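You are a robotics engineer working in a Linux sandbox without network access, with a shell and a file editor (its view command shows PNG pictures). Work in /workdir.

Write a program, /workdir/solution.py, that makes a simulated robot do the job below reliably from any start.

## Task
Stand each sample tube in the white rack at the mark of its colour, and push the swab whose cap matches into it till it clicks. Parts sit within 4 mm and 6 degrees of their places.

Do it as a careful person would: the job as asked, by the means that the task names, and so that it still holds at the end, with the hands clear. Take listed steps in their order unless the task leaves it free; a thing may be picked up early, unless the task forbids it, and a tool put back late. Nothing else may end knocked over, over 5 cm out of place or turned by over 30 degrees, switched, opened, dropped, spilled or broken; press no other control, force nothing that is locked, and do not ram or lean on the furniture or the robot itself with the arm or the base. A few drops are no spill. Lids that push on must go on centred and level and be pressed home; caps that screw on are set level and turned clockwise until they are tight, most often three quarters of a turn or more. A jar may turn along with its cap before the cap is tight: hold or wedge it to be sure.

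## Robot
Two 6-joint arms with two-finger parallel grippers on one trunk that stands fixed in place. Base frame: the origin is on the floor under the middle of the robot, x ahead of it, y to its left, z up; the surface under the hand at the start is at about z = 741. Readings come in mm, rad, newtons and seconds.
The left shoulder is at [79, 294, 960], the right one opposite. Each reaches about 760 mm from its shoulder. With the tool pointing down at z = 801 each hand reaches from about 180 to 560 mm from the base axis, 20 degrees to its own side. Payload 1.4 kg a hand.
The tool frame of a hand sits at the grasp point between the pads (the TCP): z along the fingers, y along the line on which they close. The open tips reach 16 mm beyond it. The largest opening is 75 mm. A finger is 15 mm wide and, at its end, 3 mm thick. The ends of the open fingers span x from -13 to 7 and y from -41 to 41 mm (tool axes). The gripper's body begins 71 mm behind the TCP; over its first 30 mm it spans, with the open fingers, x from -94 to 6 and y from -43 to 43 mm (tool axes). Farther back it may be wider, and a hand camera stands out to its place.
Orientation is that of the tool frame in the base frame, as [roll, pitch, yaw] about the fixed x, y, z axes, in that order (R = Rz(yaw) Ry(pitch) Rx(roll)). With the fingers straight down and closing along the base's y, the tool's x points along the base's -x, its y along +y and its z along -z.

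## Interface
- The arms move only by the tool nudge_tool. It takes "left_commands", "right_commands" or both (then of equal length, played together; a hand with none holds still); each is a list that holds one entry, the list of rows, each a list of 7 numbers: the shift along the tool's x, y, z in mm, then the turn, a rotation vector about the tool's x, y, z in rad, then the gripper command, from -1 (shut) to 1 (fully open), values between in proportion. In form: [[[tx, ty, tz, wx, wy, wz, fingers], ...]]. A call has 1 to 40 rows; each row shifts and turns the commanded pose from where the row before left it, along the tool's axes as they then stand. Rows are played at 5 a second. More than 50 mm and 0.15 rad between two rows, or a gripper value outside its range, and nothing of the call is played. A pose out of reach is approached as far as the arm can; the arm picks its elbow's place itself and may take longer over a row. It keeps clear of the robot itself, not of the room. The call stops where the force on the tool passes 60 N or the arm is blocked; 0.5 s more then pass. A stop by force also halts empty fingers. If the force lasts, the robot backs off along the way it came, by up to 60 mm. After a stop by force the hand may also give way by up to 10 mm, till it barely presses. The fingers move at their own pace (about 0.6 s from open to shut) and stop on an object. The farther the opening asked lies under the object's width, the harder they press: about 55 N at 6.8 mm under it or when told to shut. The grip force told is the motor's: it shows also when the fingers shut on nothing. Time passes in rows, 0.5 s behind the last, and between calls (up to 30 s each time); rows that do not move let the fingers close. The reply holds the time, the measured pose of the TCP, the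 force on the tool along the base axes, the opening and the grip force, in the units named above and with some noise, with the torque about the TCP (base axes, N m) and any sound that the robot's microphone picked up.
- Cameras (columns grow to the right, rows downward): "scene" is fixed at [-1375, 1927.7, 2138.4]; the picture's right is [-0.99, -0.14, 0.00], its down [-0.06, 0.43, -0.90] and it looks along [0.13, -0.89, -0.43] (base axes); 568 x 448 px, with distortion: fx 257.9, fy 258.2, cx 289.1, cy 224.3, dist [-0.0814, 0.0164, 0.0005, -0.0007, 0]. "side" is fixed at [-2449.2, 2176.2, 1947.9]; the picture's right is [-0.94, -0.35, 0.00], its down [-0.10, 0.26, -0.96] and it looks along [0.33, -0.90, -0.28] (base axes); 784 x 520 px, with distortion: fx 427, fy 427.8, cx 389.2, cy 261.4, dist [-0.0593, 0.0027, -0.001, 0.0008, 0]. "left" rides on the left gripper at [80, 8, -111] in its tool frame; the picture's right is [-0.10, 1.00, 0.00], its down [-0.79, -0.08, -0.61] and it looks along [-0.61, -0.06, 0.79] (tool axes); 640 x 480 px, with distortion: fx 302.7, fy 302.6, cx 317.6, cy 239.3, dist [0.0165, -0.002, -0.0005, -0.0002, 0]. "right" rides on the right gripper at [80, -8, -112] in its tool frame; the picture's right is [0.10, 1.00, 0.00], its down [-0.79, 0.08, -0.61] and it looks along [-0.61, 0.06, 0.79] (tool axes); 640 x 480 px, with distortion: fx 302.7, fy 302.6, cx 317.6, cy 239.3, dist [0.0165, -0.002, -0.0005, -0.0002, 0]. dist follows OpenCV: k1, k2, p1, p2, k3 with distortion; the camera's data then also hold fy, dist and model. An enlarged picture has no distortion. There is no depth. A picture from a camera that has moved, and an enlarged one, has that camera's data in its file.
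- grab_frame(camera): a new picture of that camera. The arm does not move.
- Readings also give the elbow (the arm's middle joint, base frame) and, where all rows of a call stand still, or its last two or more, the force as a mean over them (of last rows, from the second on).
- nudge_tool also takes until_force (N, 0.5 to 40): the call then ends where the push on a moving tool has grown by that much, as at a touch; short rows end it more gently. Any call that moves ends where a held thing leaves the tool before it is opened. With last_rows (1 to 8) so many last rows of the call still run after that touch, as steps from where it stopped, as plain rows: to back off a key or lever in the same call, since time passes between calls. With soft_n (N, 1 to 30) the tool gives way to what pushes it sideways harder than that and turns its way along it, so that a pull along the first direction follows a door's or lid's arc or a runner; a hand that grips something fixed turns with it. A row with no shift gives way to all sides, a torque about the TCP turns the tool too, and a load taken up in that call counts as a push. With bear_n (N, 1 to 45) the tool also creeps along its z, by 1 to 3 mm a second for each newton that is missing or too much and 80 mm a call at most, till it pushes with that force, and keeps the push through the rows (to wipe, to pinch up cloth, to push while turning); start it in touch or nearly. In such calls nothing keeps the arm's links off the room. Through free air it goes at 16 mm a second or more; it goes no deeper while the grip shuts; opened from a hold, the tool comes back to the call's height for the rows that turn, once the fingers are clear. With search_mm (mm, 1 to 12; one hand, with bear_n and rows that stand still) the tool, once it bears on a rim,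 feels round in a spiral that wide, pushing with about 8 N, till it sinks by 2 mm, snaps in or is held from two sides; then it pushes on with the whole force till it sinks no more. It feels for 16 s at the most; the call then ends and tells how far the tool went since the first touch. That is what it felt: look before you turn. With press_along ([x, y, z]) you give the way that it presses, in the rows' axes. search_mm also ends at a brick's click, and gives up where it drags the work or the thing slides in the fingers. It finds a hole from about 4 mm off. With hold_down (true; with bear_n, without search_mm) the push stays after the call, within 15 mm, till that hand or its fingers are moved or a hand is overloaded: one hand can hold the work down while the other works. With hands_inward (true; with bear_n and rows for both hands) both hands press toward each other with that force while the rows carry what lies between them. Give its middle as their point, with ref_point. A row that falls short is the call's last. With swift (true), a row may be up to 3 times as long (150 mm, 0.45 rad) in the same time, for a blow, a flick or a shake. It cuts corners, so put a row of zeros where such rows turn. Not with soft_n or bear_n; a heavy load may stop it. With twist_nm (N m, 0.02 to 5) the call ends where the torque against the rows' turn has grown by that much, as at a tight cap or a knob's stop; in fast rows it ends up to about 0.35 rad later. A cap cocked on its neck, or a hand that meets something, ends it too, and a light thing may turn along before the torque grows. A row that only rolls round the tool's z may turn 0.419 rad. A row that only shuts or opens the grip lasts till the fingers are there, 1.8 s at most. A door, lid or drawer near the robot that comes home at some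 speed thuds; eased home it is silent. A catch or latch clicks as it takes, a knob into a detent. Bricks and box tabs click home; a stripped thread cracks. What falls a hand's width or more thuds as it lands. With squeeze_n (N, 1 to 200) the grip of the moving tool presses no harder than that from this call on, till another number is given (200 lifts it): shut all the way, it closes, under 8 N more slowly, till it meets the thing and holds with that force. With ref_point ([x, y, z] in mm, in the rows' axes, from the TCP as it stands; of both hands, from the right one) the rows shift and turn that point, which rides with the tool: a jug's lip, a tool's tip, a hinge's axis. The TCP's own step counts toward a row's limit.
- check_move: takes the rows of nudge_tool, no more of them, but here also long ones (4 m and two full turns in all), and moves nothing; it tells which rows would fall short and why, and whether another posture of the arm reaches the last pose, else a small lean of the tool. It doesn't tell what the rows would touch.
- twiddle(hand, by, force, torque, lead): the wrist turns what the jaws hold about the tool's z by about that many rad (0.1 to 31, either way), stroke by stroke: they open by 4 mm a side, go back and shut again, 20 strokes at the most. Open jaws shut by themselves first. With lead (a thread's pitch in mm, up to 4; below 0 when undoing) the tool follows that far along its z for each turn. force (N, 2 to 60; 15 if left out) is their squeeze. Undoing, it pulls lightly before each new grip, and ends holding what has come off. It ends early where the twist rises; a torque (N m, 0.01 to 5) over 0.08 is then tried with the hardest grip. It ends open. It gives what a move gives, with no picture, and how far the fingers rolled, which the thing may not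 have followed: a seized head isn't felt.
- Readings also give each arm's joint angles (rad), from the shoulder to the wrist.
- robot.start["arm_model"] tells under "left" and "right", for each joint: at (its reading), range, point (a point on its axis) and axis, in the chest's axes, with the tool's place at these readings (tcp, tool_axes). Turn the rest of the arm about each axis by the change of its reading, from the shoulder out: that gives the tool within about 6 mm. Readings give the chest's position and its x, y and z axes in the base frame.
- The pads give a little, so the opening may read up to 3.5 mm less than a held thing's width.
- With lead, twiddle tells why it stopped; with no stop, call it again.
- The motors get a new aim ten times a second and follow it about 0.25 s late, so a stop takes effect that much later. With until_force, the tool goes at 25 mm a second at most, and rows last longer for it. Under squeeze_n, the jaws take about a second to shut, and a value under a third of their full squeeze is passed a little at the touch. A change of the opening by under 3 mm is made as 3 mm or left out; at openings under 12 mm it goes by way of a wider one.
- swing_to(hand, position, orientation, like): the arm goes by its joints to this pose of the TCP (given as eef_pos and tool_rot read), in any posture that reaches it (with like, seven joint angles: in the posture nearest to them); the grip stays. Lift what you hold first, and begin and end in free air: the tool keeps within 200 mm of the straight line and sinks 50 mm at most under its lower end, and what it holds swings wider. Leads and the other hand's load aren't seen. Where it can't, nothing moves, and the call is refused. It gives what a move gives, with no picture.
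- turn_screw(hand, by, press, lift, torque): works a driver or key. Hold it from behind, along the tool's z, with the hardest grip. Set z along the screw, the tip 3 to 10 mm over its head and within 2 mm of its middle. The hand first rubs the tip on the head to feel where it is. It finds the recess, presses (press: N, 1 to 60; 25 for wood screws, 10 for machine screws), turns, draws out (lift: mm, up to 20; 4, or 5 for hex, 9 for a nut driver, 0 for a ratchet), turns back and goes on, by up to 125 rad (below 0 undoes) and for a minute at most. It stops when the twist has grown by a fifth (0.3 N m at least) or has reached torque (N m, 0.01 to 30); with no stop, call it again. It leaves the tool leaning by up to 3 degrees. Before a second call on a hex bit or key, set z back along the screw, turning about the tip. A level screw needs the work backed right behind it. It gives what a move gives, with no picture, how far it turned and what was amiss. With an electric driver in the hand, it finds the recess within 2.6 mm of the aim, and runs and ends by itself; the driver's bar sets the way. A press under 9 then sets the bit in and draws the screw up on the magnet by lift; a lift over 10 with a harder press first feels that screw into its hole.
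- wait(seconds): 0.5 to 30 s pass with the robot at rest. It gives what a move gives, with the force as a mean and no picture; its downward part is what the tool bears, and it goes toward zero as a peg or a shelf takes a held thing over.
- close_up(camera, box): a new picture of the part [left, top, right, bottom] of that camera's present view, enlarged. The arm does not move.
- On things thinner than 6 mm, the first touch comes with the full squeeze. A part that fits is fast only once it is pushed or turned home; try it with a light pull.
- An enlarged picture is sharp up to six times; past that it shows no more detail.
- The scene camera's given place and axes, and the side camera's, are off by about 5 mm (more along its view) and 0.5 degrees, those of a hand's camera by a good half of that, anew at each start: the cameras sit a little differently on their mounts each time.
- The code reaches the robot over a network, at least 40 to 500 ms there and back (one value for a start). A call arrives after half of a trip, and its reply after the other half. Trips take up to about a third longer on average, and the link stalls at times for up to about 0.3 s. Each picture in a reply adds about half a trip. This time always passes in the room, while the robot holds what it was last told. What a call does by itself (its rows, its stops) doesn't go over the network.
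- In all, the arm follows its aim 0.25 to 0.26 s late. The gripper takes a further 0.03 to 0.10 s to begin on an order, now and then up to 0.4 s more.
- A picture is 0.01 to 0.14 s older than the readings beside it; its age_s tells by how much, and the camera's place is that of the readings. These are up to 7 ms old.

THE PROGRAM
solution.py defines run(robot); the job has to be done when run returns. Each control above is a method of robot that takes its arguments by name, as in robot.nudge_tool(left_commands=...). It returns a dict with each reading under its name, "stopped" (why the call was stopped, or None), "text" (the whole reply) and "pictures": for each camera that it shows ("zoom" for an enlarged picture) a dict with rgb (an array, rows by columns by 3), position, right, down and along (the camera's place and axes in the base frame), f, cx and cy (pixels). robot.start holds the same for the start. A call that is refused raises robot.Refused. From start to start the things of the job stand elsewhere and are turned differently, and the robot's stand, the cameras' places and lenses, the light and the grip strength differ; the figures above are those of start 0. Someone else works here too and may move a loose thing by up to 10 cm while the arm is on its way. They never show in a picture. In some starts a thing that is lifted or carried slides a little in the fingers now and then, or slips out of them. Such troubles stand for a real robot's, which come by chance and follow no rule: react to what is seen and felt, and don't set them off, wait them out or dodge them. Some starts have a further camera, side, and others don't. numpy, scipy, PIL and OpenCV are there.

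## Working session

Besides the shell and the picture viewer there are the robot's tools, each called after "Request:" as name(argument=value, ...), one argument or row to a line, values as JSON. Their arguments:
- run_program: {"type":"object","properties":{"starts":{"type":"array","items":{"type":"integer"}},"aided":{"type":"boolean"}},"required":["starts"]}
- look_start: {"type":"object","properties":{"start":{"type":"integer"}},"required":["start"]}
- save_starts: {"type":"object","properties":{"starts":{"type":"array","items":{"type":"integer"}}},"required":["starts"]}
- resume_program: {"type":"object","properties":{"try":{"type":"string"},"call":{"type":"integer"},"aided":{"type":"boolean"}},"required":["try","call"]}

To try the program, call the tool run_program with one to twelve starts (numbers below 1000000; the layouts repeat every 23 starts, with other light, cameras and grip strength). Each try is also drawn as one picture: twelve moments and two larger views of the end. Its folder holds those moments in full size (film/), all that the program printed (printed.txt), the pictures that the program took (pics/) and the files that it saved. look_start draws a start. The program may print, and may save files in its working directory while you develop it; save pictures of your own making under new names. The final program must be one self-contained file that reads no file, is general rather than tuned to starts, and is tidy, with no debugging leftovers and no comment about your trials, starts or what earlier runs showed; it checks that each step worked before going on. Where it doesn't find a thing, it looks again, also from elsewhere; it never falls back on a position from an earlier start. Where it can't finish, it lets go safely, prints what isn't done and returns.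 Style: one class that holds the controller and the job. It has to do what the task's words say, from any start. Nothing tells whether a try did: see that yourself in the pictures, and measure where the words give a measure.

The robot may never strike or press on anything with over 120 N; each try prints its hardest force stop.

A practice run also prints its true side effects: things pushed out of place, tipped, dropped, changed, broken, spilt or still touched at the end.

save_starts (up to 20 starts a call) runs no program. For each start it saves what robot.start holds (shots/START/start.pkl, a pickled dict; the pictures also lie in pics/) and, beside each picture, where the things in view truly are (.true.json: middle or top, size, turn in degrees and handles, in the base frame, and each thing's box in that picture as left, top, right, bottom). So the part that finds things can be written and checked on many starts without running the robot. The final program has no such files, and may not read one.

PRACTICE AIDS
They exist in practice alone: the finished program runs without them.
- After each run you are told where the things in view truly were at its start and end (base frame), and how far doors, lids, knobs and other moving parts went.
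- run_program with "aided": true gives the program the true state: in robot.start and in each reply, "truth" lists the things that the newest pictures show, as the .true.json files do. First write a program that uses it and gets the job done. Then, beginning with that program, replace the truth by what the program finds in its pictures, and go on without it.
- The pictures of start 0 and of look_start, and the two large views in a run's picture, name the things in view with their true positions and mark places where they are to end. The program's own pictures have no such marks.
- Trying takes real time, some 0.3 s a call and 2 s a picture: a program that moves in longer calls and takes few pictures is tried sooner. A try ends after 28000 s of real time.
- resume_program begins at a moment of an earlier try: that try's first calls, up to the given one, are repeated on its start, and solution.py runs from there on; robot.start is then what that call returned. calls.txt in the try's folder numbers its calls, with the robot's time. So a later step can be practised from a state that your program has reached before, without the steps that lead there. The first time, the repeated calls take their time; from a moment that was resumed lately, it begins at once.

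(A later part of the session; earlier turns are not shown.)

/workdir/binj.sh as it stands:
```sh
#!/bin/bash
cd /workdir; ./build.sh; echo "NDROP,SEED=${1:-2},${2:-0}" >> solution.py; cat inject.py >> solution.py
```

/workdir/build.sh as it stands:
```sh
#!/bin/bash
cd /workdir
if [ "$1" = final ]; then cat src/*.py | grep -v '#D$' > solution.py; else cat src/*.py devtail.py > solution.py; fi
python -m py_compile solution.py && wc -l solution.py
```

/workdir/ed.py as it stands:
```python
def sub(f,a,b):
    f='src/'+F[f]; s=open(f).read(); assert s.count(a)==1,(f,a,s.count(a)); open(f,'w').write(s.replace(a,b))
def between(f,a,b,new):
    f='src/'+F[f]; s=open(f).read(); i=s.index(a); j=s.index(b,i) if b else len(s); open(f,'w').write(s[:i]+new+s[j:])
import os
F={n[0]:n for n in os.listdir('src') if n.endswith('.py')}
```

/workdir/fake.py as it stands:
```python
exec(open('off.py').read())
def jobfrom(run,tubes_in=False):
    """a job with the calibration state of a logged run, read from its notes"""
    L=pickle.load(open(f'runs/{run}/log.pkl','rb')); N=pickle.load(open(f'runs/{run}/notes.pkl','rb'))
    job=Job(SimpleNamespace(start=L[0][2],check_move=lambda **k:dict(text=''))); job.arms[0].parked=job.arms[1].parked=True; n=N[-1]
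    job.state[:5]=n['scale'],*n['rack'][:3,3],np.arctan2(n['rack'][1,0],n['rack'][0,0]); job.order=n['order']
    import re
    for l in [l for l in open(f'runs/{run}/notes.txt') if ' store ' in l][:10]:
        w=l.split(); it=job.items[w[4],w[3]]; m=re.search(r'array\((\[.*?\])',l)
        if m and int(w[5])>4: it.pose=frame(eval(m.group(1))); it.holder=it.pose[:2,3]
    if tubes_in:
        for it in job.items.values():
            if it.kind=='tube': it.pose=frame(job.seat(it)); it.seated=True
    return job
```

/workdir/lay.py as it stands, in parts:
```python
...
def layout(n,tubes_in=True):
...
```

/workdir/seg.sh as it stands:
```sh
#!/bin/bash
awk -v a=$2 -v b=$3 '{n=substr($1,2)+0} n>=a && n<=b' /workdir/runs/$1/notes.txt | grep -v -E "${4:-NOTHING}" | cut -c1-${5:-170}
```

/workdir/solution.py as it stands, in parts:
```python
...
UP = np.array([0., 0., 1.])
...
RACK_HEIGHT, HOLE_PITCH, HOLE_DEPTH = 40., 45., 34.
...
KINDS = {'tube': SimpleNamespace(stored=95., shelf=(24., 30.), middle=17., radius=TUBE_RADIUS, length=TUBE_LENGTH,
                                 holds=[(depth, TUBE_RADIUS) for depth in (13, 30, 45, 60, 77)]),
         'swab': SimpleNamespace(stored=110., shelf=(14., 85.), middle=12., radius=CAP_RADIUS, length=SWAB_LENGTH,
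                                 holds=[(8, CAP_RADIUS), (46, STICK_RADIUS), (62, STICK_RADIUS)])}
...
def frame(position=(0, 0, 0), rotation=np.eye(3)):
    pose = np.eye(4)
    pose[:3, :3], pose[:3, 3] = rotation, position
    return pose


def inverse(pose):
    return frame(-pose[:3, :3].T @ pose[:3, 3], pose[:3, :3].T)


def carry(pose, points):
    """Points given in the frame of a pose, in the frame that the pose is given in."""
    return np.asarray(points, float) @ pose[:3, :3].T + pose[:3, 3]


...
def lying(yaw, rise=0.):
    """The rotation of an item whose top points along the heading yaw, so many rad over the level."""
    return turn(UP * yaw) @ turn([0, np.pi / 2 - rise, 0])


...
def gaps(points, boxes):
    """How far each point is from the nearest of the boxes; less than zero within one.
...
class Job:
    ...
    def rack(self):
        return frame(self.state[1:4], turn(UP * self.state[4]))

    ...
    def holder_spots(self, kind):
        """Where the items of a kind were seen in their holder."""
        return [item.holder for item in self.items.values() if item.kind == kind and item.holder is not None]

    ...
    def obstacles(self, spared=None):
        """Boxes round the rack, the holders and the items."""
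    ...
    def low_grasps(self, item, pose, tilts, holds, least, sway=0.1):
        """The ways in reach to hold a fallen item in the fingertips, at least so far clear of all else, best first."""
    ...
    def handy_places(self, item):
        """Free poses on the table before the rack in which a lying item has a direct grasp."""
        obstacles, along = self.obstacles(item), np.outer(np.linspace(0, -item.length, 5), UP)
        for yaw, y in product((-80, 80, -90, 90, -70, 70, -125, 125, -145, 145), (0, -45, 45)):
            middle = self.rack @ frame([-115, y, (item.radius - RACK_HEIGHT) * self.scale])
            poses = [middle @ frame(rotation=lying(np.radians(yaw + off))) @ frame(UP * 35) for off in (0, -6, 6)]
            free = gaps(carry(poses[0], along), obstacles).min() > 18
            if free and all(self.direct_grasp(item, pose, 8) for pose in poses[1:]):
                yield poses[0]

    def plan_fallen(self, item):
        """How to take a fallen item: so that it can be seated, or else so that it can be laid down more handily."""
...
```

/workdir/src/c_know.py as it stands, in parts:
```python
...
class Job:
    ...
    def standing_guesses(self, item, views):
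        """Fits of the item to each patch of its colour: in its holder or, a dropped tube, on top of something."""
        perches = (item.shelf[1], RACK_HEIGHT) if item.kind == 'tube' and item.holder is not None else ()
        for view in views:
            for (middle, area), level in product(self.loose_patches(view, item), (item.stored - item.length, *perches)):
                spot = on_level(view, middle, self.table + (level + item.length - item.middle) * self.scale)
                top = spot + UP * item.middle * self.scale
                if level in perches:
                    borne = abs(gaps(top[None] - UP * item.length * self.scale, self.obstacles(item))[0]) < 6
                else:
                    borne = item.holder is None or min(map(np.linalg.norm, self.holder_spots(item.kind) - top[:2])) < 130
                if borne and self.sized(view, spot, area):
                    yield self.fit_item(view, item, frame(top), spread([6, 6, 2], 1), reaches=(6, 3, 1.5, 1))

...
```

```bash
cd /workdir && python - <<'E'
from ed import *
sub('d','''        for yaw, y in product((-80, 80, -90, 90, -70, 70, -125, 125, -145, 145), (0, -45, 45)):
            middle = self.rack @ frame([-115, y, (item.radius - RACK_HEIGHT) * self.scale])
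            poses = [middle @ frame(rotation=lying(np.radians(yaw + off))) @ frame(UP * 35) for off in (0, -6, 6)]
''','''        for yaw, y, side in product((105, 125, 90, 145, 75), (90, 45, 135, 0, -45), (1, -1)):
            middle = self.rack @ frame([-115, y * side, (item.radius - RACK_HEIGHT) * self.scale])
            poses = [middle @ frame(rotation=lying(off - side * np.radians(yaw))) @ frame(UP * 35)
                     for off in (0, -0.1, 0.1)]
''')
sub('c','''                    borne = item.holder is None or min(map(np.linalg.norm, self.holder_spots(item.kind) - top[:2])) < 130
''','''                    borne = item.holder is None or np.linalg.norm(spots - top[:2], axis=1).min() < 130
''')
sub('c','''        perches = (item''','''        spots = self.holder_spots(item.kind)
        perches = (item''')
E
./build.sh final; python lint.py; awk 'length>120 {print FILENAME": "FNR}' solution.py; cat > t71.py <<'E'
exec(open('lay.py').read())
note=lambda *a,**k:None
rng=np.random.default_rng(int(sys.argv[1]))
for n in range(int(sys.argv[1]),23,2):
    res=[]; t=time.time()
    for kind in KINDS:
        job=layout(n,kind=='swab'); it=job.items[kind,'yellow']; it.pose=None
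        places=list(islice(job.handy_places(it),6)); job.handy_places=lambda item:places; res.append(f'| {kind} {len(places)}:')
        for k in range(6):
            while True:
                it.pose=job.rack@frame([rng.uniform(-130,70),rng.uniform(-250,150)*(1 if kind=='swab' else -1),(it.radius-40)*job.scale],lying(rng.uniform(0,6.3),0.05*(kind=='swab')))
                if gaps(carry(it.pose,np.outer(np.linspace(0,-it.length,9),UP)),job.obstacles(it)).min()>9: break
            p=job.plan_fallen(it)
            if p is None:
                g=next(job.low_grasps(it,it.pose,(*range(-135, -44, 15), *range(45, 136, 15)),it.holds,-3,.05),None)
                res.append(('NOPLACE' if g else 'NOGRASP')+str((inverse(job.rack)@it.pose)[:2,2:].T.round(1).tolist()).replace(' ',''))
            else: res.append('D' if p.via is None else 'V')
    print(n,round(time.time()-t),*res,flush=True)
E
export OMP_NUM_THREADS=1 OPENBLAS_NUM_THREADS=1; (python t71.py 0 > tmp/h0.txt 2>&1 & python t71.py 1 > tmp/h1.txt 2>&1; wait); cat tmp/h0.txt tmp/h1.txt | sort -n
```

```text
1308 solution.py
undefined set() unused imports set() unused consts set()
unread attrs set()
0 26 | tube 6: V V V V D V | swab 6: V D V V V V
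1 30 | tube 6: V V V D V V | swab 6: V D V V V NOGRASP[[-0.8,-0.5],[48.9,-80.9]]
2 30 | tube 6: V V V V V D | swab 6: V V V V V V
3 49 | tube 6: V NOGRASP[[-0.5,-0.9],[35.4,-104.2]] V NOPLACE[[-0.8,0.6],[8.3,178.6]] D V | swab 4: V NOGRASP[[-0.0,1.0],[69.2,-152.7]] V NOGRASP[[-0.3,1.0],[63.0,-89.3]] V V
4 32 | tube 6: V V V V V V | swab 6: V V V V D NOGRASP[[-0.5,0.9],[37.0,-97.3]]
5 35 | tube 6: V V V V V V | swab 6: V V D V NOGRASP[[1.0,-0.2],[-125.2,-223.8]] V
6 31 | tube 6: V V V V V V | swab 6: V V V V D V
7 30 | tube 6: V V V V V V | swab 6: V V V V V V
8 36 | tube 6: V V NOPLACE[[0.4,0.9],[52.6,-79.1]] V D V | swab 6: NOGRASP[[-0.6,0.8],[47.7,2.6]] V V V V V
9 36 | tube 6: V V V V V V | swab 6: V V V V V V
10 35 | tube 6: V V V D V V | swab 5: V V V V V V
11 28 | tube 6: V V V V V V | swab 6: V D V V V V
12 21 | tube 6: D V D V D V | swab 6: V V V D D V
13 29 | tube 6: V V V V V V | swab 6: V D D V V V
14 46 | tube 5: V V V D NOPLACE[[0.4,-0.9],[-123.1,-144.8]] V | swab 4: V NOGRASP[[-0.8,-0.6],[-11.5,-167.2]] NOGRASP[[-0.9,0.4],[58.1,-109.3]] V V NOPLACE[[1.0,0.2],[49.1,-159.5]]
15 26 | tube 6: V V V V V V | swab 6: D V V D V V
16 30 | tube 6: V V V D V NOGRASP[[0.0,1.0],[36.8,-55.7]] | swab 6: V D V NOGRASP[[-0.9,0.4],[51.8,-131.5]] V D
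17 37 | tube 6: V V V V V V | swab 6: V V V V V V
18 42 | tube 5: V V V V V D | swab 3: D V V V D NOPLACE[[-0.8,0.6],[38.4,-82.8]]
19 27 | tube 6: V V V V V V | swab 6: V V NOGRASP[[0.9,-0.4],[-29.4,-219.1]] D D D
20 35 | tube 6: V V V V NOPLACE[[-0.0,-1.0],[43.3,42.4]] V | swab 6: V V V V V V
21 44 | tube 6: D V V NOGRASP[[-0.7,0.7],[40.9,-94.8]] V NOGRASP[[-0.3,0.9],[55.4,-93.9]] | swab 6: V V V NOGRASP[[-0.4,0.9],[61.2,-172.0]] NOPLACE[[0.2,1.0],[26.3,-202.4]] V
22 30 | tube 6: V D V V V V | swab 6: V V V V V V
```

```bash
cd /workdir && ./binj.sh 3 7
```

```text
1365 solution.py
```

Request:
run_program(
  starts=[38,39,41,42,43,45],
)

```text
start 38: the program ran to its end; ended at 1236 s after 786 calls; force stops 0; side effects: none; picture: runs/032_start38/film.png
truly, at the start (base frame, mm): red banded tube middle [380.0, 305.0, 790.0], turned -120.0 degrees; yellow banded tube middle [272.0, 367.0, 790.0], turned -120.0 degrees; green banded tube middle [417.0, 285.0, 790.0], turned -120.0 degrees; blue banded tube middle [308.0, 346.0, 790.0], turned -120.0 degrees; purple banded tube middle [344.0, 326.0, 790.0], turned -120.0 degrees; red capped swab middle [367.0, -189.0, 798.0], turned -69.0 degrees; yellow capped swab middle [483.0, -144.0, 798.0], turned -69.0 degrees; green capped swab middle [405.0, -174.0, 798.0], turned -69.0 degrees; blue capped swab middle [328.0, -204.0, 798.0], turned -69.0 degrees; purple capped swab middle [444.0, -159.0, 798.0], turned -69.0 degrees; grey tube block middle [344.0, 326.0, 755.0], turned -120.0 degrees; swab stand middle [405.0, -174.0, 782.0], turned -69.0 degrees; teal swab middle [412.0, 478.0, 755.0], turned 4.0 degrees; teal swab middle [411.0, 501.0, 755.0], turned 4.0 degrees; sample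 swab leaflet middle [635.0, 157.0, 871.0], turned -76.0 degrees; oil stained swab middle [409.0, 525.0, 755.0], turned 4.0 degrees
truly, at the end (base frame, mm): red banded tube middle [405.0, 162.0, 791.0], turned -131.0 degrees; yellow banded tube middle [408.0, 118.0, 791.0], turned -21.0 degrees; green banded tube middle [411.0, 74.0, 791.0], turned -115.0 degrees; blue banded tube middle [414.0, 29.0, 791.0], turned 7.0 degrees; purple banded tube middle [417.0, -15.0, 791.0], turned 119.0 degrees; red capped swab middle [405.0, 162.0, 810.0], turned 73.0 degrees; yellow capped swab middle [408.0, 118.0, 810.0], turned -105.0 degrees; green capped swab middle [411.0, 74.0, 810.0], turned -141.0 degrees; blue capped swab middle [414.0, 29.0, 810.0], turned -74.0 degrees; purple capped swab middle [417.0, -15.0, 810.0], turned -73.0 degrees; grey tube block middle [351.0, 326.0, 755.0], turned -121.0 degrees; label card middle [264.0, 554.0, 771.0], turned -86.0 degrees; label block middle [279.0, 555.0, 755.0], turned -86.0 degrees; swab stand middle [407.0, -173.0, 782.0], turned -69.0 degrees; swab rest middle [407.0, 549.0, 747.0], turned -86.0 degrees
done: 10 troubles 6 lost 6

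start 39: the program ran to its end; ended at 1026 s after 716 calls; force stops 0; side effects: none; picture: runs/032_start39/film.png
truly, at the start (base frame, mm): red banded tube middle [508.0, 193.0, 783.0], turned -99.0 degrees; yellow banded tube middle [377.0, 214.0, 783.0], turned -99.0 degrees; green banded tube middle [552.0, 186.0, 783.0], turned -99.0 degrees; blue banded tube middle [421.0, 207.0, 783.0], turned -99.0 degrees; purple banded tube middle [464.0, 200.0, 783.0], turned -99.0 degrees; red capped swab middle [431.0, -212.0, 792.0], turned -77.0 degrees; yellow capped swab middle [561.0, -182.0, 792.0], turned -77.0 degrees; green capped swab middle [475.0, -202.0, 792.0], turned -77.0 degrees; blue capped swab middle [388.0, -222.0, 792.0], turned -77.0 degrees; purple capped swab middle [518.0, -192.0, 792.0], turned -77.0 degrees; label card middle [376.0, 490.0, 761.0], turned -88.0 degrees; label block middle [391.0, 490.0, 745.0], turned -88.0 degrees; teal swab middle [518.0, 480.0, 746.0], turned 2.0 degrees; oil stained swab middle [519.0, 454.0, 746.0], turned 2.0 degrees; teal swab middle [517.0, 506.0, 746.0], turned 2.0 degrees; teal swab middle [520.0, 428.0, 746.0], turned 2.0 degrees
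truly, at the end (base frame, mm): red banded tube middle [502.0, 99.0, 784.0], turned -90.0 degrees; yellow banded tube middle [503.0, 51.0, 784.0], turned -91.0 degrees; green banded tube middle [504.0, 4.0, 784.0], turned -93.0 degrees; blue banded tube middle [505.0, -44.0, 784.0], turned -103.0 degrees; purple banded tube middle [507.0, -91.0, 784.0], turned 42.0 degrees; red capped swab middle [502.0, 99.0, 805.0], turned 102.0 degrees; yellow capped swab middle [503.0, 51.0, 805.0], turned -68.0 degrees; green capped swab middle [504.0, 4.0, 805.0], turned -79.0 degrees; blue capped swab middle [505.0, -44.0, 805.0], turned -79.0 degrees; purple capped swab middle [507.0, -92.0, 805.0], turned -67.0 degrees; label card middle [376.0, 490.0, 761.0], turned -88.0 degrees; label block middle [391.0, 490.0, 745.0], turned -88.0 degrees; swab stand middle [476.0, -202.0, 775.0], turned -77.0 degrees; teal swab middle [521.0, 402.0, 746.0], turned 2.0 degrees; teal swab middle [520.0, 428.0, 746.0], turned 2.0 degrees; grey tube block middle [467.0, 200.0, 746.0], turned -99.0 degrees
done: 10 troubles 10 lost 6

start 41: the program ran to its end; ended at 1962 s after 1193 calls; force stops 0; side effects: none; picture: runs/032_start41/film.png
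truly, at the start (base frame, mm): red banded tube middle [442.0, 237.0, 789.0], turned -75.0 degrees; yellow banded tube middle [311.0, 201.0, 789.0], turned -75.0 degrees; green banded tube middle [486.0, 249.0, 789.0], turned -75.0 degrees; blue banded tube middle [355.0, 213.0, 789.0], turned -75.0 degrees; purple banded tube middle [398.0, 225.0, 789.0], turned -75.0 degrees; red capped swab middle [332.0, -194.0, 798.0], turned -87.0 degrees; yellow capped swab middle [468.0, -187.0, 798.0], turned -87.0 degrees; green capped swab middle [378.0, -192.0, 798.0], turned -87.0 degrees; blue capped swab middle [287.0, -197.0, 798.0], turned -87.0 degrees; purple capped swab middle [423.0, -189.0, 798.0], turned -87.0 degrees; grey tube block middle [398.0, 225.0, 751.0], turned -75.0 degrees; swab stand middle [378.0, -192.0, 780.0], turned -87.0 degrees; teal swab middle [468.0, 433.0, 751.0], turned -5.0 degrees; teal swab middle [470.0, 458.0, 751.0], turned -5.0 degrees; sample swab leaflet middle [652.0, 76.0, 878.0], turned -94.0 degrees; oil stained swab middle [473.0, 482.0, 751.0], turned -5.0 degrees
truly, at the end (base frame, mm): red banded tube middle [412.0, 133.0, 790.0], turned -80.0 degrees; yellow banded tube middle [408.0, 86.0, 790.0], turned -63.0 degrees; green banded tube middle [404.0, 37.0, 790.0], turned -80.0 degrees; blue banded tube middle [400.0, -12.0, 790.0], turned -61.0 degrees; purple banded tube middle [395.0, -60.0, 790.0], turned -20.0 degrees; red capped swab middle [413.0, 133.0, 811.0], turned -148.0 degrees; yellow capped swab middle [81.0, -203.0, 57.0], turned -5.0 degrees; green capped swab middle [403.0, 37.0, 811.0], turned -119.0 degrees; purple capped swab middle [395.0, -60.0, 811.0], turned -93.0 degrees; label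 card middle [335.0, 535.0, 765.0], turned -95.0 degrees; grey tube block middle [399.0, 224.0, 751.0], turned -74.0 degrees; label block middle [350.0, 533.0, 750.0], turned -95.0 degrees; swab stand middle [379.0, -191.0, 780.0], turned -87.0 degrees; teal swab middle [468.0, 433.0, 751.0], turned -5.0 degrees; teal swab middle [470.0, 458.0, 751.0], turned -5.0 degrees; oil stained swab middle [473.0, 482.0, 751.0], turned -5.0 degrees
Not done: the yellow swab is not in its place.
done: 9 troubles 6 lost 6

start 42: the program ran to its end; ended at 1410 s after 774 calls; force stops 0; side effects: none; picture: runs/032_start42/film.png
truly, at the start (base frame, mm): red banded tube middle [455.0, 254.0, 787.0], turned -98.0 degrees; yellow banded tube middle [335.0, 270.0, 787.0], turned -98.0 degrees; green banded tube middle [496.0, 248.0, 787.0], turned -98.0 degrees; blue banded tube middle [375.0, 265.0, 787.0], turned -98.0 degrees; purple banded tube middle [415.0, 259.0, 787.0], turned -98.0 degrees; red capped swab middle [452.0, -177.0, 795.0], turned -128.0 degrees; yellow capped swab middle [549.0, -252.0, 795.0], turned -128.0 degrees; green capped swab middle [484.0, -202.0, 795.0], turned -128.0 degrees; blue capped swab middle [420.0, -152.0, 795.0], turned -128.0 degrees; purple capped swab middle [517.0, -227.0, 795.0], turned -128.0 degrees; grey tube block middle [415.0, 259.0, 753.0], turned -98.0 degrees; teal swab middle [532.0, 410.0, 754.0], turned -2.0 degrees; label card middle [394.0, 506.0, 769.0], turned -92.0 degrees; swab stand middle [484.0, -202.0, 780.0], turned -128.0 degrees; teal swab middle [533.0, 435.0, 754.0], turned -2.0 degrees; label block middle [409.0, 505.0, 754.0], turned -92.0 degrees
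truly, at the end (base frame, mm): red banded tube middle [488.0, 98.0, 788.0], turned 17.0 degrees; yellow banded tube middle [486.0, 55.0, 788.0], turned -18.0 degrees; green banded tube middle [485.0, 11.0, 788.0], turned -107.0 degrees; blue banded tube middle [483.0, -33.0, 788.0], turned -105.0 degrees; purple banded tube middle [480.0, -76.0, 788.0], turned -137.0 degrees; red capped swab middle [488.0, 98.0, 807.0], turned -131.0 degrees; yellow capped swab middle [486.0, 55.0, 807.0], turned 144.0 degrees; green capped swab middle [485.0, 11.0, 807.0], turned -142.0 degrees; blue capped swab middle [483.0, -33.0, 807.0], turned -115.0 degrees; purple capped swab middle [480.0, -76.0, 807.0], turned -130.0 degrees; label card middle [394.0, 506.0, 769.0], turned -92.0 degrees; grey tube block middle [419.0, 259.0, 753.0], turned -98.0 degrees; label block middle [409.0, 505.0, 754.0], turned -92.0 degrees; swab stand middle [487.0, -202.0, 780.0], turned -128.0 degrees; oil stained swab middle [534.0, 460.0, 754.0], turned -2.0 degrees; teal swab middle [535.0, 484.0, 754.0], turned -2.0 degrees
done: 10 troubles 7 lost 6

start 43: the program ran to its end; ended at 1728 s after 1004 calls; force stops 0; side effects: tube red on the floor; picture: runs/032_start43/film.png
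truly, at the start (base frame, mm): red banded tube middle [497.0, 169.0, 779.0], turned -125.0 degrees; yellow banded tube middle [401.0, 235.0, 779.0], turned -125.0 degrees; green banded tube middle [529.0, 147.0, 779.0], turned -125.0 degrees; blue banded tube middle [433.0, 213.0, 779.0], turned -125.0 degrees; purple banded tube middle [465.0, 191.0, 779.0], turned -125.0 degrees; blue capped swab middle [413.0, -285.0, 787.0], turned -109.0 degrees; label card middle [444.0, 453.0, 763.0], turned -95.0 degrees; label block middle [459.0, 451.0, 748.0], turned -95.0 degrees; swab stand middle [487.0, -310.0, 772.0], turned -109.0 degrees; teal swab middle [584.0, 425.0, 748.0], turned -5.0 degrees; oil stained swab middle [582.0, 400.0, 748.0], turned -5.0 degrees; teal swab middle [587.0, 449.0, 748.0], turned -5.0 degrees; teal swab middle [580.0, 375.0, 748.0], turned -5.0 degrees; teal swab middle [589.0, 474.0, 748.0], turned -5.0 degrees; grey tube block middle [465.0, 191.0, 747.0], turned -125.0 degrees; teal swab middle [577.0, 350.0, 748.0], turned -5.0 degrees
truly, at the end (base frame, mm): red banded tube middle [362.0, 194.0, 1.0], turned 15.0 degrees; yellow banded tube middle [514.0, -4.0, 780.0], turned 156.0 degrees; green banded tube middle [511.0, -46.0, 780.0], turned -115.0 degrees; blue banded tube middle [507.0, -87.0, 780.0], turned 114.0 degrees; purple banded tube middle [502.0, -129.0, 780.0], turned -170.0 degrees; red capped swab middle [450.0, -297.0, 787.0], turned -109.0 degrees; yellow capped swab middle [514.0, -4.0, 799.0], turned -103.0 degrees; green capped swab middle [511.0, -46.0, 799.0], turned -101.0 degrees; blue capped swab middle [506.0, -87.0, 799.0], turned 163.0 degrees; purple capped swab middle [502.0, -129.0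, 799.0], turned -119.0 degrees; label card middle [444.0, 453.0, 763.0], turned -95.0 degrees; label block middle [459.0, 451.0, 748.0], turned -95.0 degrees; swab stand middle [487.0, -310.0, 772.0], turned -109.0 degrees; grey tube block middle [466.0, 191.0, 747.0], turned -125.0 degrees; teal swab middle [577.0, 350.0, 748.0], turned -5.0 degrees; teal swab middle [580.0, 375.0, 748.0], turned -5.0 degrees
Not done: the red tube is not in its place.
Not done: the red swab is not in its place.
done: 8 troubles 14 lost 6

start 45: the program ran to its end; ended at 2234 s after 1775 calls; force stops 15, the hardest at 68 N; side effects: swab stand tipped; picture: runs/032_start45/film.png
truly, at the start (base frame, mm): red banded tube middle [475.0, 265.0, 787.0], turned -102.0 degrees; yellow banded tube middle [344.0, 293.0, 787.0], turned -102.0 degrees; green banded tube middle [519.0, 256.0, 787.0], turned -102.0 degrees; blue banded tube middle [388.0, 284.0, 787.0], turned -102.0 degrees; purple banded tube middle [431.0, 275.0, 787.0], turned -102.0 degrees; red capped swab middle [400.0, -195.0, 796.0], turned -88.0 degrees; yellow capped swab middle [533.0, -190.0, 796.0], turned -88.0 degrees; green capped swab middle [444.0, -193.0, 796.0], turned -88.0 degrees; blue capped swab middle [355.0, -197.0, 796.0], turned -88.0 degrees; purple capped swab middle [489.0, -192.0, 796.0], turned -88.0 degrees; grey tube block middle [431.0, 275.0, 750.0], turned -102.0 degrees; teal swab middle [514.0, 450.0, 749.0], turned -5.0 degrees; swab stand middle [444.0, -193.0, 779.0], turned -88.0 degrees; teal swab middle [516.0, 475.0, 749.0], turned -5.0 degrees; label card middle [381.0, 553.0, 764.0], turned -95.0 degrees; label block middle [395.0, 551.0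, 749.0], turned -95.0 degrees
truly, at the end (base frame, mm): red banded tube middle [458.0, 150.0, 788.0], turned -51.0 degrees; yellow banded tube middle [454.0, 102.0, 788.0], turned -117.0 degrees; green banded tube middle [449.0, 55.0, 788.0], turned -142.0 degrees; blue banded tube middle [445.0, 7.0, 788.0], turned -110.0 degrees; purple banded tube middle [441.0, -43.0, 788.0], turned -110.0 degrees; red capped swab middle [457.0, 150.0, 809.0], turned 70.0 degrees; yellow capped swab middle [473.0, -182.0, 745.0], turned 36.0 degrees; green capped swab middle [449.0, 55.0, 809.0], turned 138.0 degrees; blue capped swab middle [445.0, 7.0, 808.0], turned -92.0 degrees; purple capped swab middle [442.0, -44.0, 809.0], turned 105.0 degrees; grey tube block middle [433.0, 274.0, 750.0], turned -102.0 degrees; label card middle [381.0, 553.0, 764.0], turned -95.0 degrees; label block middle [395.0, 551.0, 749.0], turned -95.0 degrees; teal swab middle [514.0, 450.0, 749.0], turned -5.0 degrees; teal swab middle [516.0, 475.0, 749.0], turned -5.0 degrees; oil stained swab middle [518.0, 500.0, 748.0], turned -5.0 degrees
Not done: the yellow swab is not in its place.
done: 9 troubles 29 lost 8
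```

```bash
cd /workdir && python drops.py 032_start45 | cut -c1-700; python drops.py 032_start43 032_start39 | grep -E "nohold|notthere|noplan|elsewhere|plug" | cut -c1-520; grep -n "reply" runs/032_start45/notes.txt | grep -v "as much as was asked" | cut -c1-150 | awk 'NR<4 || /force/' | head -8
```

```text
032_start45 purple tube | 112:drop[434,274,954] 112:!finish L @31[426,276,834][-0.0,0.0,1.0] 120:Dl25 
032_start45 red tube | 160:drop[458,149,954] 161:!finish L @29[613,157,739][1.0,-0.3,-0.0] 199:Vl(105,30,0,13,(16.7)) 220:Dl(53,13,0,13,(39.7)) 
032_start45 green tube | 262:drop[447,52,954] 264:!finish L @55[633,202,744][1.0,0.2,0.0] 316:Vl(105,13,345,13,(14.9)) 338:Dl(53,13,0,13,(45.1)) 
032_start45 red swab | 431:drop[334,111,961] 431:!finish L @20[367,-80,739][0.2,-1.0,-0.1] 474:Vr(-90,8,180,13,(8.2)) 498:Dl(53,8,0,13,(18.1)) 
032_start45 green swab | 557:drop[384,45,958] 557:!finish L @49[357,135,741][-0.3,0.9,-0.1] 600:Vl(-75,8,180,13,(19.5)) 620:Dl(53,8,0,13,(45.9)) 
032_start45 purple swab | 673:drop[400,-39,959] 673:!finish L @16[327,-272,739][0.1,-1.0,-0.1] 697:Dr(53,8,0,13,(33.7)) 712:!finish L @16[422,-197,757][-0.3,-0.9,0.0] 757:Vr(-75,62,180,13,(5.6)) 761:!notthere @15[437,-194,747][-0.3,-1.0,-0.1] 816:Vr(-90,46,165,13,(1.9)) 838:Dl(53,8,15,13,(11.9)) 
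032_start45 yellow swab | L 955:Vr(-75,62,180,13,(46.5)) 959:!notthere @37[429,-144,748][-0.6,0.8,0.0] 997:Vr(75,8,345,7,(4.3)) 1011:!nohold @41[430,-142,747][-0.6,0.8,0.0] 1051:Vr(75,8,345,13,(5.2)) 1066:!nohold @39[430,-143,748][-0.6,0.8,0.0] 1106:Vr(75,8,345,13,(3.4)) 1121:!nohold @37[434,-141,742][-0.6,0.8,0.0] 1161:Vr(75,8,345,7,(3.9)) 1176:!nohold @37[437,-139,737][-0.6,0.8,-0.1] 1214:!noplan @24[435,-139,739][-0.6,0.8,-0.1] 1252:Vr(90,8,0,7,(-1.9)) 1266:!nohold @20[430,-142,747][-0.6,0.8,0.0] 1306:Vr(75,8,345,13,(5.6)) 1317:!nohold @20[438,-138,737][-0.5,0.8,-0.1] 1355:!noplan @21[436,-139,741][-0.6,0.8,-0.1] ...
032_start39 purple tube | 137:drop[502,-101,954] 139:!finish L @58[627,22,735][0.8,0.6,-0.0] 193:!noplan @21[626,20,736][0.8,0.6,0.0] 229:!noplan @15[625,23,741][0.8,0.7,0.1] 273:Vl(90,13,330,7,(5.8)) 295:Dl(53,13,15,13,(26.0)) 322:!finish 
032_start39 red swab | 463:drop[404,56,958] 463:!finish L @41[391,77,737][-0.2,1.0,-0.1] 501:Vl(-90,8,180,13,(23.9)) 522:Dl(53,8,15,13,(16.7)) 531:!nohold @24[389,76,738][-0.0,-1.0,-0.0] 543:Dl(63,8,15,7,(36.2)) 
032_start43 yellow tube | 46:drop[511,-11,930] 47:!finish L @55[591,-22,737][-0.8,0.7,-0.0] 81:!noplan @29[588,-25,742][-0.8,0.6,0.0] 115:Vr(-90,13,150,7,(17.9)) 138:Dr(53,13,345,13,(72.8)) 
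032_start43 blue tube | 187:drop[510,-93,930] 190:!finish L @16[548,86,765][0.8,-0.6,0.3] 229:Vl(90,60,15,13,(5.4)) 233:!elsewhere 272:Vr(105,77,30,7,(2.8)) 295:Dr(58,13,345,13,(51.7)) 
032_start43 blue swab | 487:drop[466,-100,921] 487:!finish L @16[450,-127,737][-0.1,1.0,0.1] 523:Vr(90,8,0,13,(6.6)) 545:Dr(58,8,0,13,(55.6)) 549:!notthere @19[404,34,737][0.3,0.9,-0.1] 559:Dl(63,8,0,13,(8.4)) 
032_start43 purple swab | 657:drop[474,-136,921] 657:!finish L @36[478,-151,739][0.4,-0.9,0.0] 691:Vr(-90,62,180,13,(10.4)) 713:Dr(53,8,345,7,(77.1)) 722:!nohold @24[392,-94,744][-0.1,1.0,-0.1] 734:Dr(58,8,345,13,(62.8)) 743:!nohold @25[395,-88,738][-0.1,1.0,-0.1] 779:Vr(90,8,0,13,(45.3)) 800:Dr(53,8,345,13,(71.8)) 809:!nohold @29[389,-81,737][-0.2,1.0,-0.0] 821:Dr(58,8,0,13,(54.5)) 851:!plug 859:!plug 
112:[159 252s] reply ['heard: thud'] None
318:[556 849s] reply ['heard: thud'] None
378:[672 1030s] reply ['heard: thud'] None
514:[1009 1468s] reply ['stopped in row 2 (right hand): the force on the tool passed its limit at 67 N (the readings are from after the stop); the com
526:[1061 1523s] reply ['stopped in row 5 (right hand): the force on the tool passed its limit at 60 N (the readings are from after the stop); the com
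530:[1064 1527s] reply ['stopped in row 4 (right hand): the force on the tool passed its limit at 64 N (the readings are from after the stop); the com
542:[1116 1582s] reply ['stopped in row 5 (right hand): the force on the tool passed its limit at 60 N (the readings are from after the stop); the com
546:[1119 1586s] reply ['stopped in row 5 (right hand): the force on the tool passed its limit at 67 N (the readings are from after the stop); the com
```

```bash
cd /workdir && ./seg.sh 032_start45 697 720 "settle" 150; ./seg.sh 032_start45 757 840 "xx" 130; awk '($4=="close_up" || $4=="grab_frame") && $1>697 && $1<1012 {printf "%s,", $1}' runs/032_start45/calls.txt
```

```text
[697 1073s] PICK purple swab right 53 False 0 (53, 8, 0, 13, np.float64(33.7))
[701 1084s] sight purple swab 45 0.87 [-2.36  3.69  1.19] [ 324.46 -268.72  740.3 ] [  7.12 -56.75]
[703 1086s] sight purple swab 47 0.89 [-0.15  1.29  0.31] [ 324.31 -267.43  740.61] [  7.38 -56.73]
[706 1090s] reply ["stopped in row 7 (right hand): the force on the tool changed by as much as was asked; the commanded pose now lies on the row's lin
[709 1096s] grip purple swab 42 0.79 5 [-7.14  0.4  17.9 ] lean [50.64  0.52] w 15.2
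[712 1098s] reply ['heard: thud', 'stopped in row 20 (right hand): the held thing left the tool; the commanded pose is now the measured one'] None
[712 1103s] TROUBLE finish purple swab True
[712 1103s] LOST purple swab 0.0
[718 1112s] store purple swab 0 False 0
[757 1124s] PICK purple swab right 75 (array([320.08,  73.72, 740.71]), array([-0.35, -0.94,  0.  ])) 0 (-75, 62, 180, 13, np.floa
[761 1142s] sight purple swab 14 0.41 [ 16.84  23.23 -10.31] [ 438.96 -173.28  746.99] [15.44 54.98]
[761 1142s] TROUBLE not there purple swab
[767 1151s] store purple swab 0 False 0
[770 1155s] store purple swab 7 (array([ 421.84, -200.9 ,  768.98]), array([-0.32, -0.95,  0.04])) 2
[773 1160s] store purple swab 9 (array([ 428.71, -195.51,  754.2 ]), array([-0.32, -0.95,  0.  ])) 2
[776 1166s] store purple swab 0 False 0
[781 1177s] store purple swab 0 False 0
[784 1181s] store purple swab 15 (array([ 437.09, -193.86,  746.78]), array([-0.27, -0.96, -0.05])) 4
[816 1189s] PICK purple swab right 90 (array([315.9 ,  28.97, 740.75]), array([-0.35, -0.94,  0.  ])) 0 (-90, 46, 165, 13, np.floa
[820 1208s] sight purple swab 27 0.48 [-6.95  3.6  -4.54] [ 430.14 -190.26  742.24] [-15.96 -54.95]
[820 1208s] settle 0 [ -7.02   3.96 -16.83] [ 0.28 -0.4  -0.17]
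[821 1211s] settle 1 [-1.9  -0.31  0.19] [ 0.17 -0.24 -0.91]
[822 1212s] settle 2 [1.83 0.64 3.45] [ 0.36 -0.6  -0.86]
[823 1214s] settle 3 [ 0.59 -0.34  0.73] [ 0.25 -0.39 -0.97]
[824 1214s] sight purple swab 18 0.38 [0.19 2.21 1.78] [ 430.33 -188.06  744.02] [-16.29 -54.91]
[830 1234s] settle 0 [ 3.47 -0.31  0.  ] [-0.28 -0.64 -0.41]
[831 1235s] settle 1 [-0.24 -0.7  -0.64] [-0.41 -0.47 -0.13]
[832 1235s] reply ["stopped in row 9 (right hand): the force on the tool changed by as much as was asked; the commanded pose now l
[838 1249s] PICK purple swab left 53 False 0 (53, 8, 15, 13, np.float64(11.9))
701,703,709,715,718,721,724,761,764,767,770,773,776,781,784,820,824,842,844,849,853,855,858,860,862,866,869,880,883,886,894,898,903,907,909,911,913,915,916,959,962,965,1001,1008,
```

```bash
cd /workdir && python show.py 032_start45 "[703,709,715,718,761,820,880,883,1001]" "cols=3,k=0.7,plain=True"; ./seg.sh 032_start45 872 1012 "settle" 130 | head -40
```

```text
[875 1304s] PICK yellow swab right 37 False 32 
[880 1318s] sight yellow swab 2 0.06 [ 0.01 -5.03 -0.04] [ 524.72 -197.76  850.14] [0.04 0.04]
[880 1318s] TROUBLE not there yellow swab
[886 1326s] store yellow swab 26 (array([ 483.98, -238.18,  741.7 ]), array([ 0.18, -0.98, -0.01])) 2
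[890 1332s] PICK yellow swab right 53 False 0 (53, 8, 0, 13, np.float64(8.2))
[894 1343s] sight yellow swab 44 0.9 [-2.77 -1.15  0.54] [ 481.2  -239.33  742.24] [ 12.85 -55.66]
[898 1348s] sight yellow swab 51 0.96 [-0.01  0.52  0.25] [ 481.19 -238.81  742.49] [ 12.94 -55.62]
[900 1350s] reply ["stopped in row 10 (right hand): the force on the tool changed by as much as was asked; the commanded pose now 
[903 1358s] grip yellow swab 39 0.91 1 [-10.28   0.69   7.13] lean [57.39  1.3 ] w 16.5
[906 1359s] reply ['heard: snap'] None
[907 1366s] grip yellow swab 42 0.88 89 [-2.14  0.29  1.61] lean [19.63 -0.2 ] w 16.5
[907 1366s] sight yellow tube 43 0.91 [ 0.76 -0.27 -0.32] [447.96  97.69 836.12] [-0.03 -0.01]
[908 1366s] reply ["right hand out of reach, approached as far as the arm can: row 11 (row 11: the arm can't take that pose from t
[909 1370s] grip yellow swab 44 0.92 1 [-0.63  0.2  -0.52] lean [18.91 -0.4 ] w 16.5
[909 1370s] sight yellow tube 28 0.6 [-0.14 -0.62  0.46] [447.47  98.58 835.91] [-0.46 -0.45]
[909 1370s] over 30 [-42.56  -3.54  39.91] [-0.14 -0.62  0.46]
[910 1370s] reply ['right hand out of reach, approached as far as the arm can: row 1 (row 1: joint 4 at its end (1 is at the shoul
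[911 1371s] grip yellow swab 45 0.92 1 [-0.2   0.16 -1.14] lean [18.73 -0.43] w 16.5
[911 1371s] sight yellow tube 32 0.68 [ 0.18 -0.29  0.12] [447.21  99.7  834.85] [-0.21 -0.08]
[911 1371s] over 0 [-45.34  -4.16  41.41] [ 0.18 -0.29  0.12]
[912 1371s] reply ['right hand out of reach, approached as far as the arm can: row 1 (row 1: joint 4 at its end (1 is at the shoul
[913 1372s] grip yellow swab 44 0.9 1 [-0.07  0.16 -1.21] lean [18.66 -0.44] w 16.5
[913 1372s] sight yellow tube 28 0.6 [-0.02 -0.32  0.46] [447.25  98.92 835.14] [-0.35 -0.13]
[913 1372s] over 0 [-47.48  -9.35  40.1 ] [-0.02 -0.32  0.46]
[914 1372s] reply ['right hand out of reach, approached as far as the arm can: row 1 (row 1: joint 4 at its end (1 is at the shoul
[915 1373s] grip yellow swab 46 0.94 1 [-0.03  0.15 -1.24] lean [18.59 -0.46] w 16.5
[915 1373s] sight yellow tube 28 0.6 [-0.18 -0.34  0.68] [447.07  99.08 835.25] [-0.3  -0.15]
[915 1373s] over 0 [-49.85  -9.63  36.93] [-0.18 -0.34  0.68]
[915 1373s] TROUBLE finish yellow swab True
[916 1373s] grip yellow swab 46 0.94 5 [-0.15  0.16 -1.1 ] lean [18.69 -0.45] w 16.5
[918 1375s] reply ['right hand out of reach, approached as far as the arm can: row 19 (row 19: joint 4 at its end (1 is at the sho
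[919 1379s] reply ['right hand out of reach, approached as far as the arm can: row 1 (row 1: joint 4 at its end (1 is at the shoul
[921 1389s] reply ["stopped in row 16 (right hand): the force on the tool changed by as much as was asked; the commanded pose now 
[923 1397s] TROUBLE finish yellow swab False
[923 1397s] LOST yellow swab 28.4
[955 1404s] PICK yellow swab right 75 (array([320.29,  74.42, 740.34]), array([-0.35, -0.94,  0.  ])) 0 (-75, 62, 180, 13, np.floa
[959 1421s] sight yellow swab 6 0.35 [29.27 19.28 -3.63] [ 424.37 -156.87  807.47] [-32.8   46.89]
[959 1421s] TROUBLE not there yellow swab
[965 1432s] store yellow swab 37 (array([ 429.06, -144.24,  748.1 ]), array([-0.6 ,  0.8 ,  0.01])) 2
[997 1438s] PICK yellow swab right 75 (array([313.95,   7.48, 740.32]), array([-0.17,  0.99,  0.  ])) 0 (75, 8, 345, 7, np.float64
```

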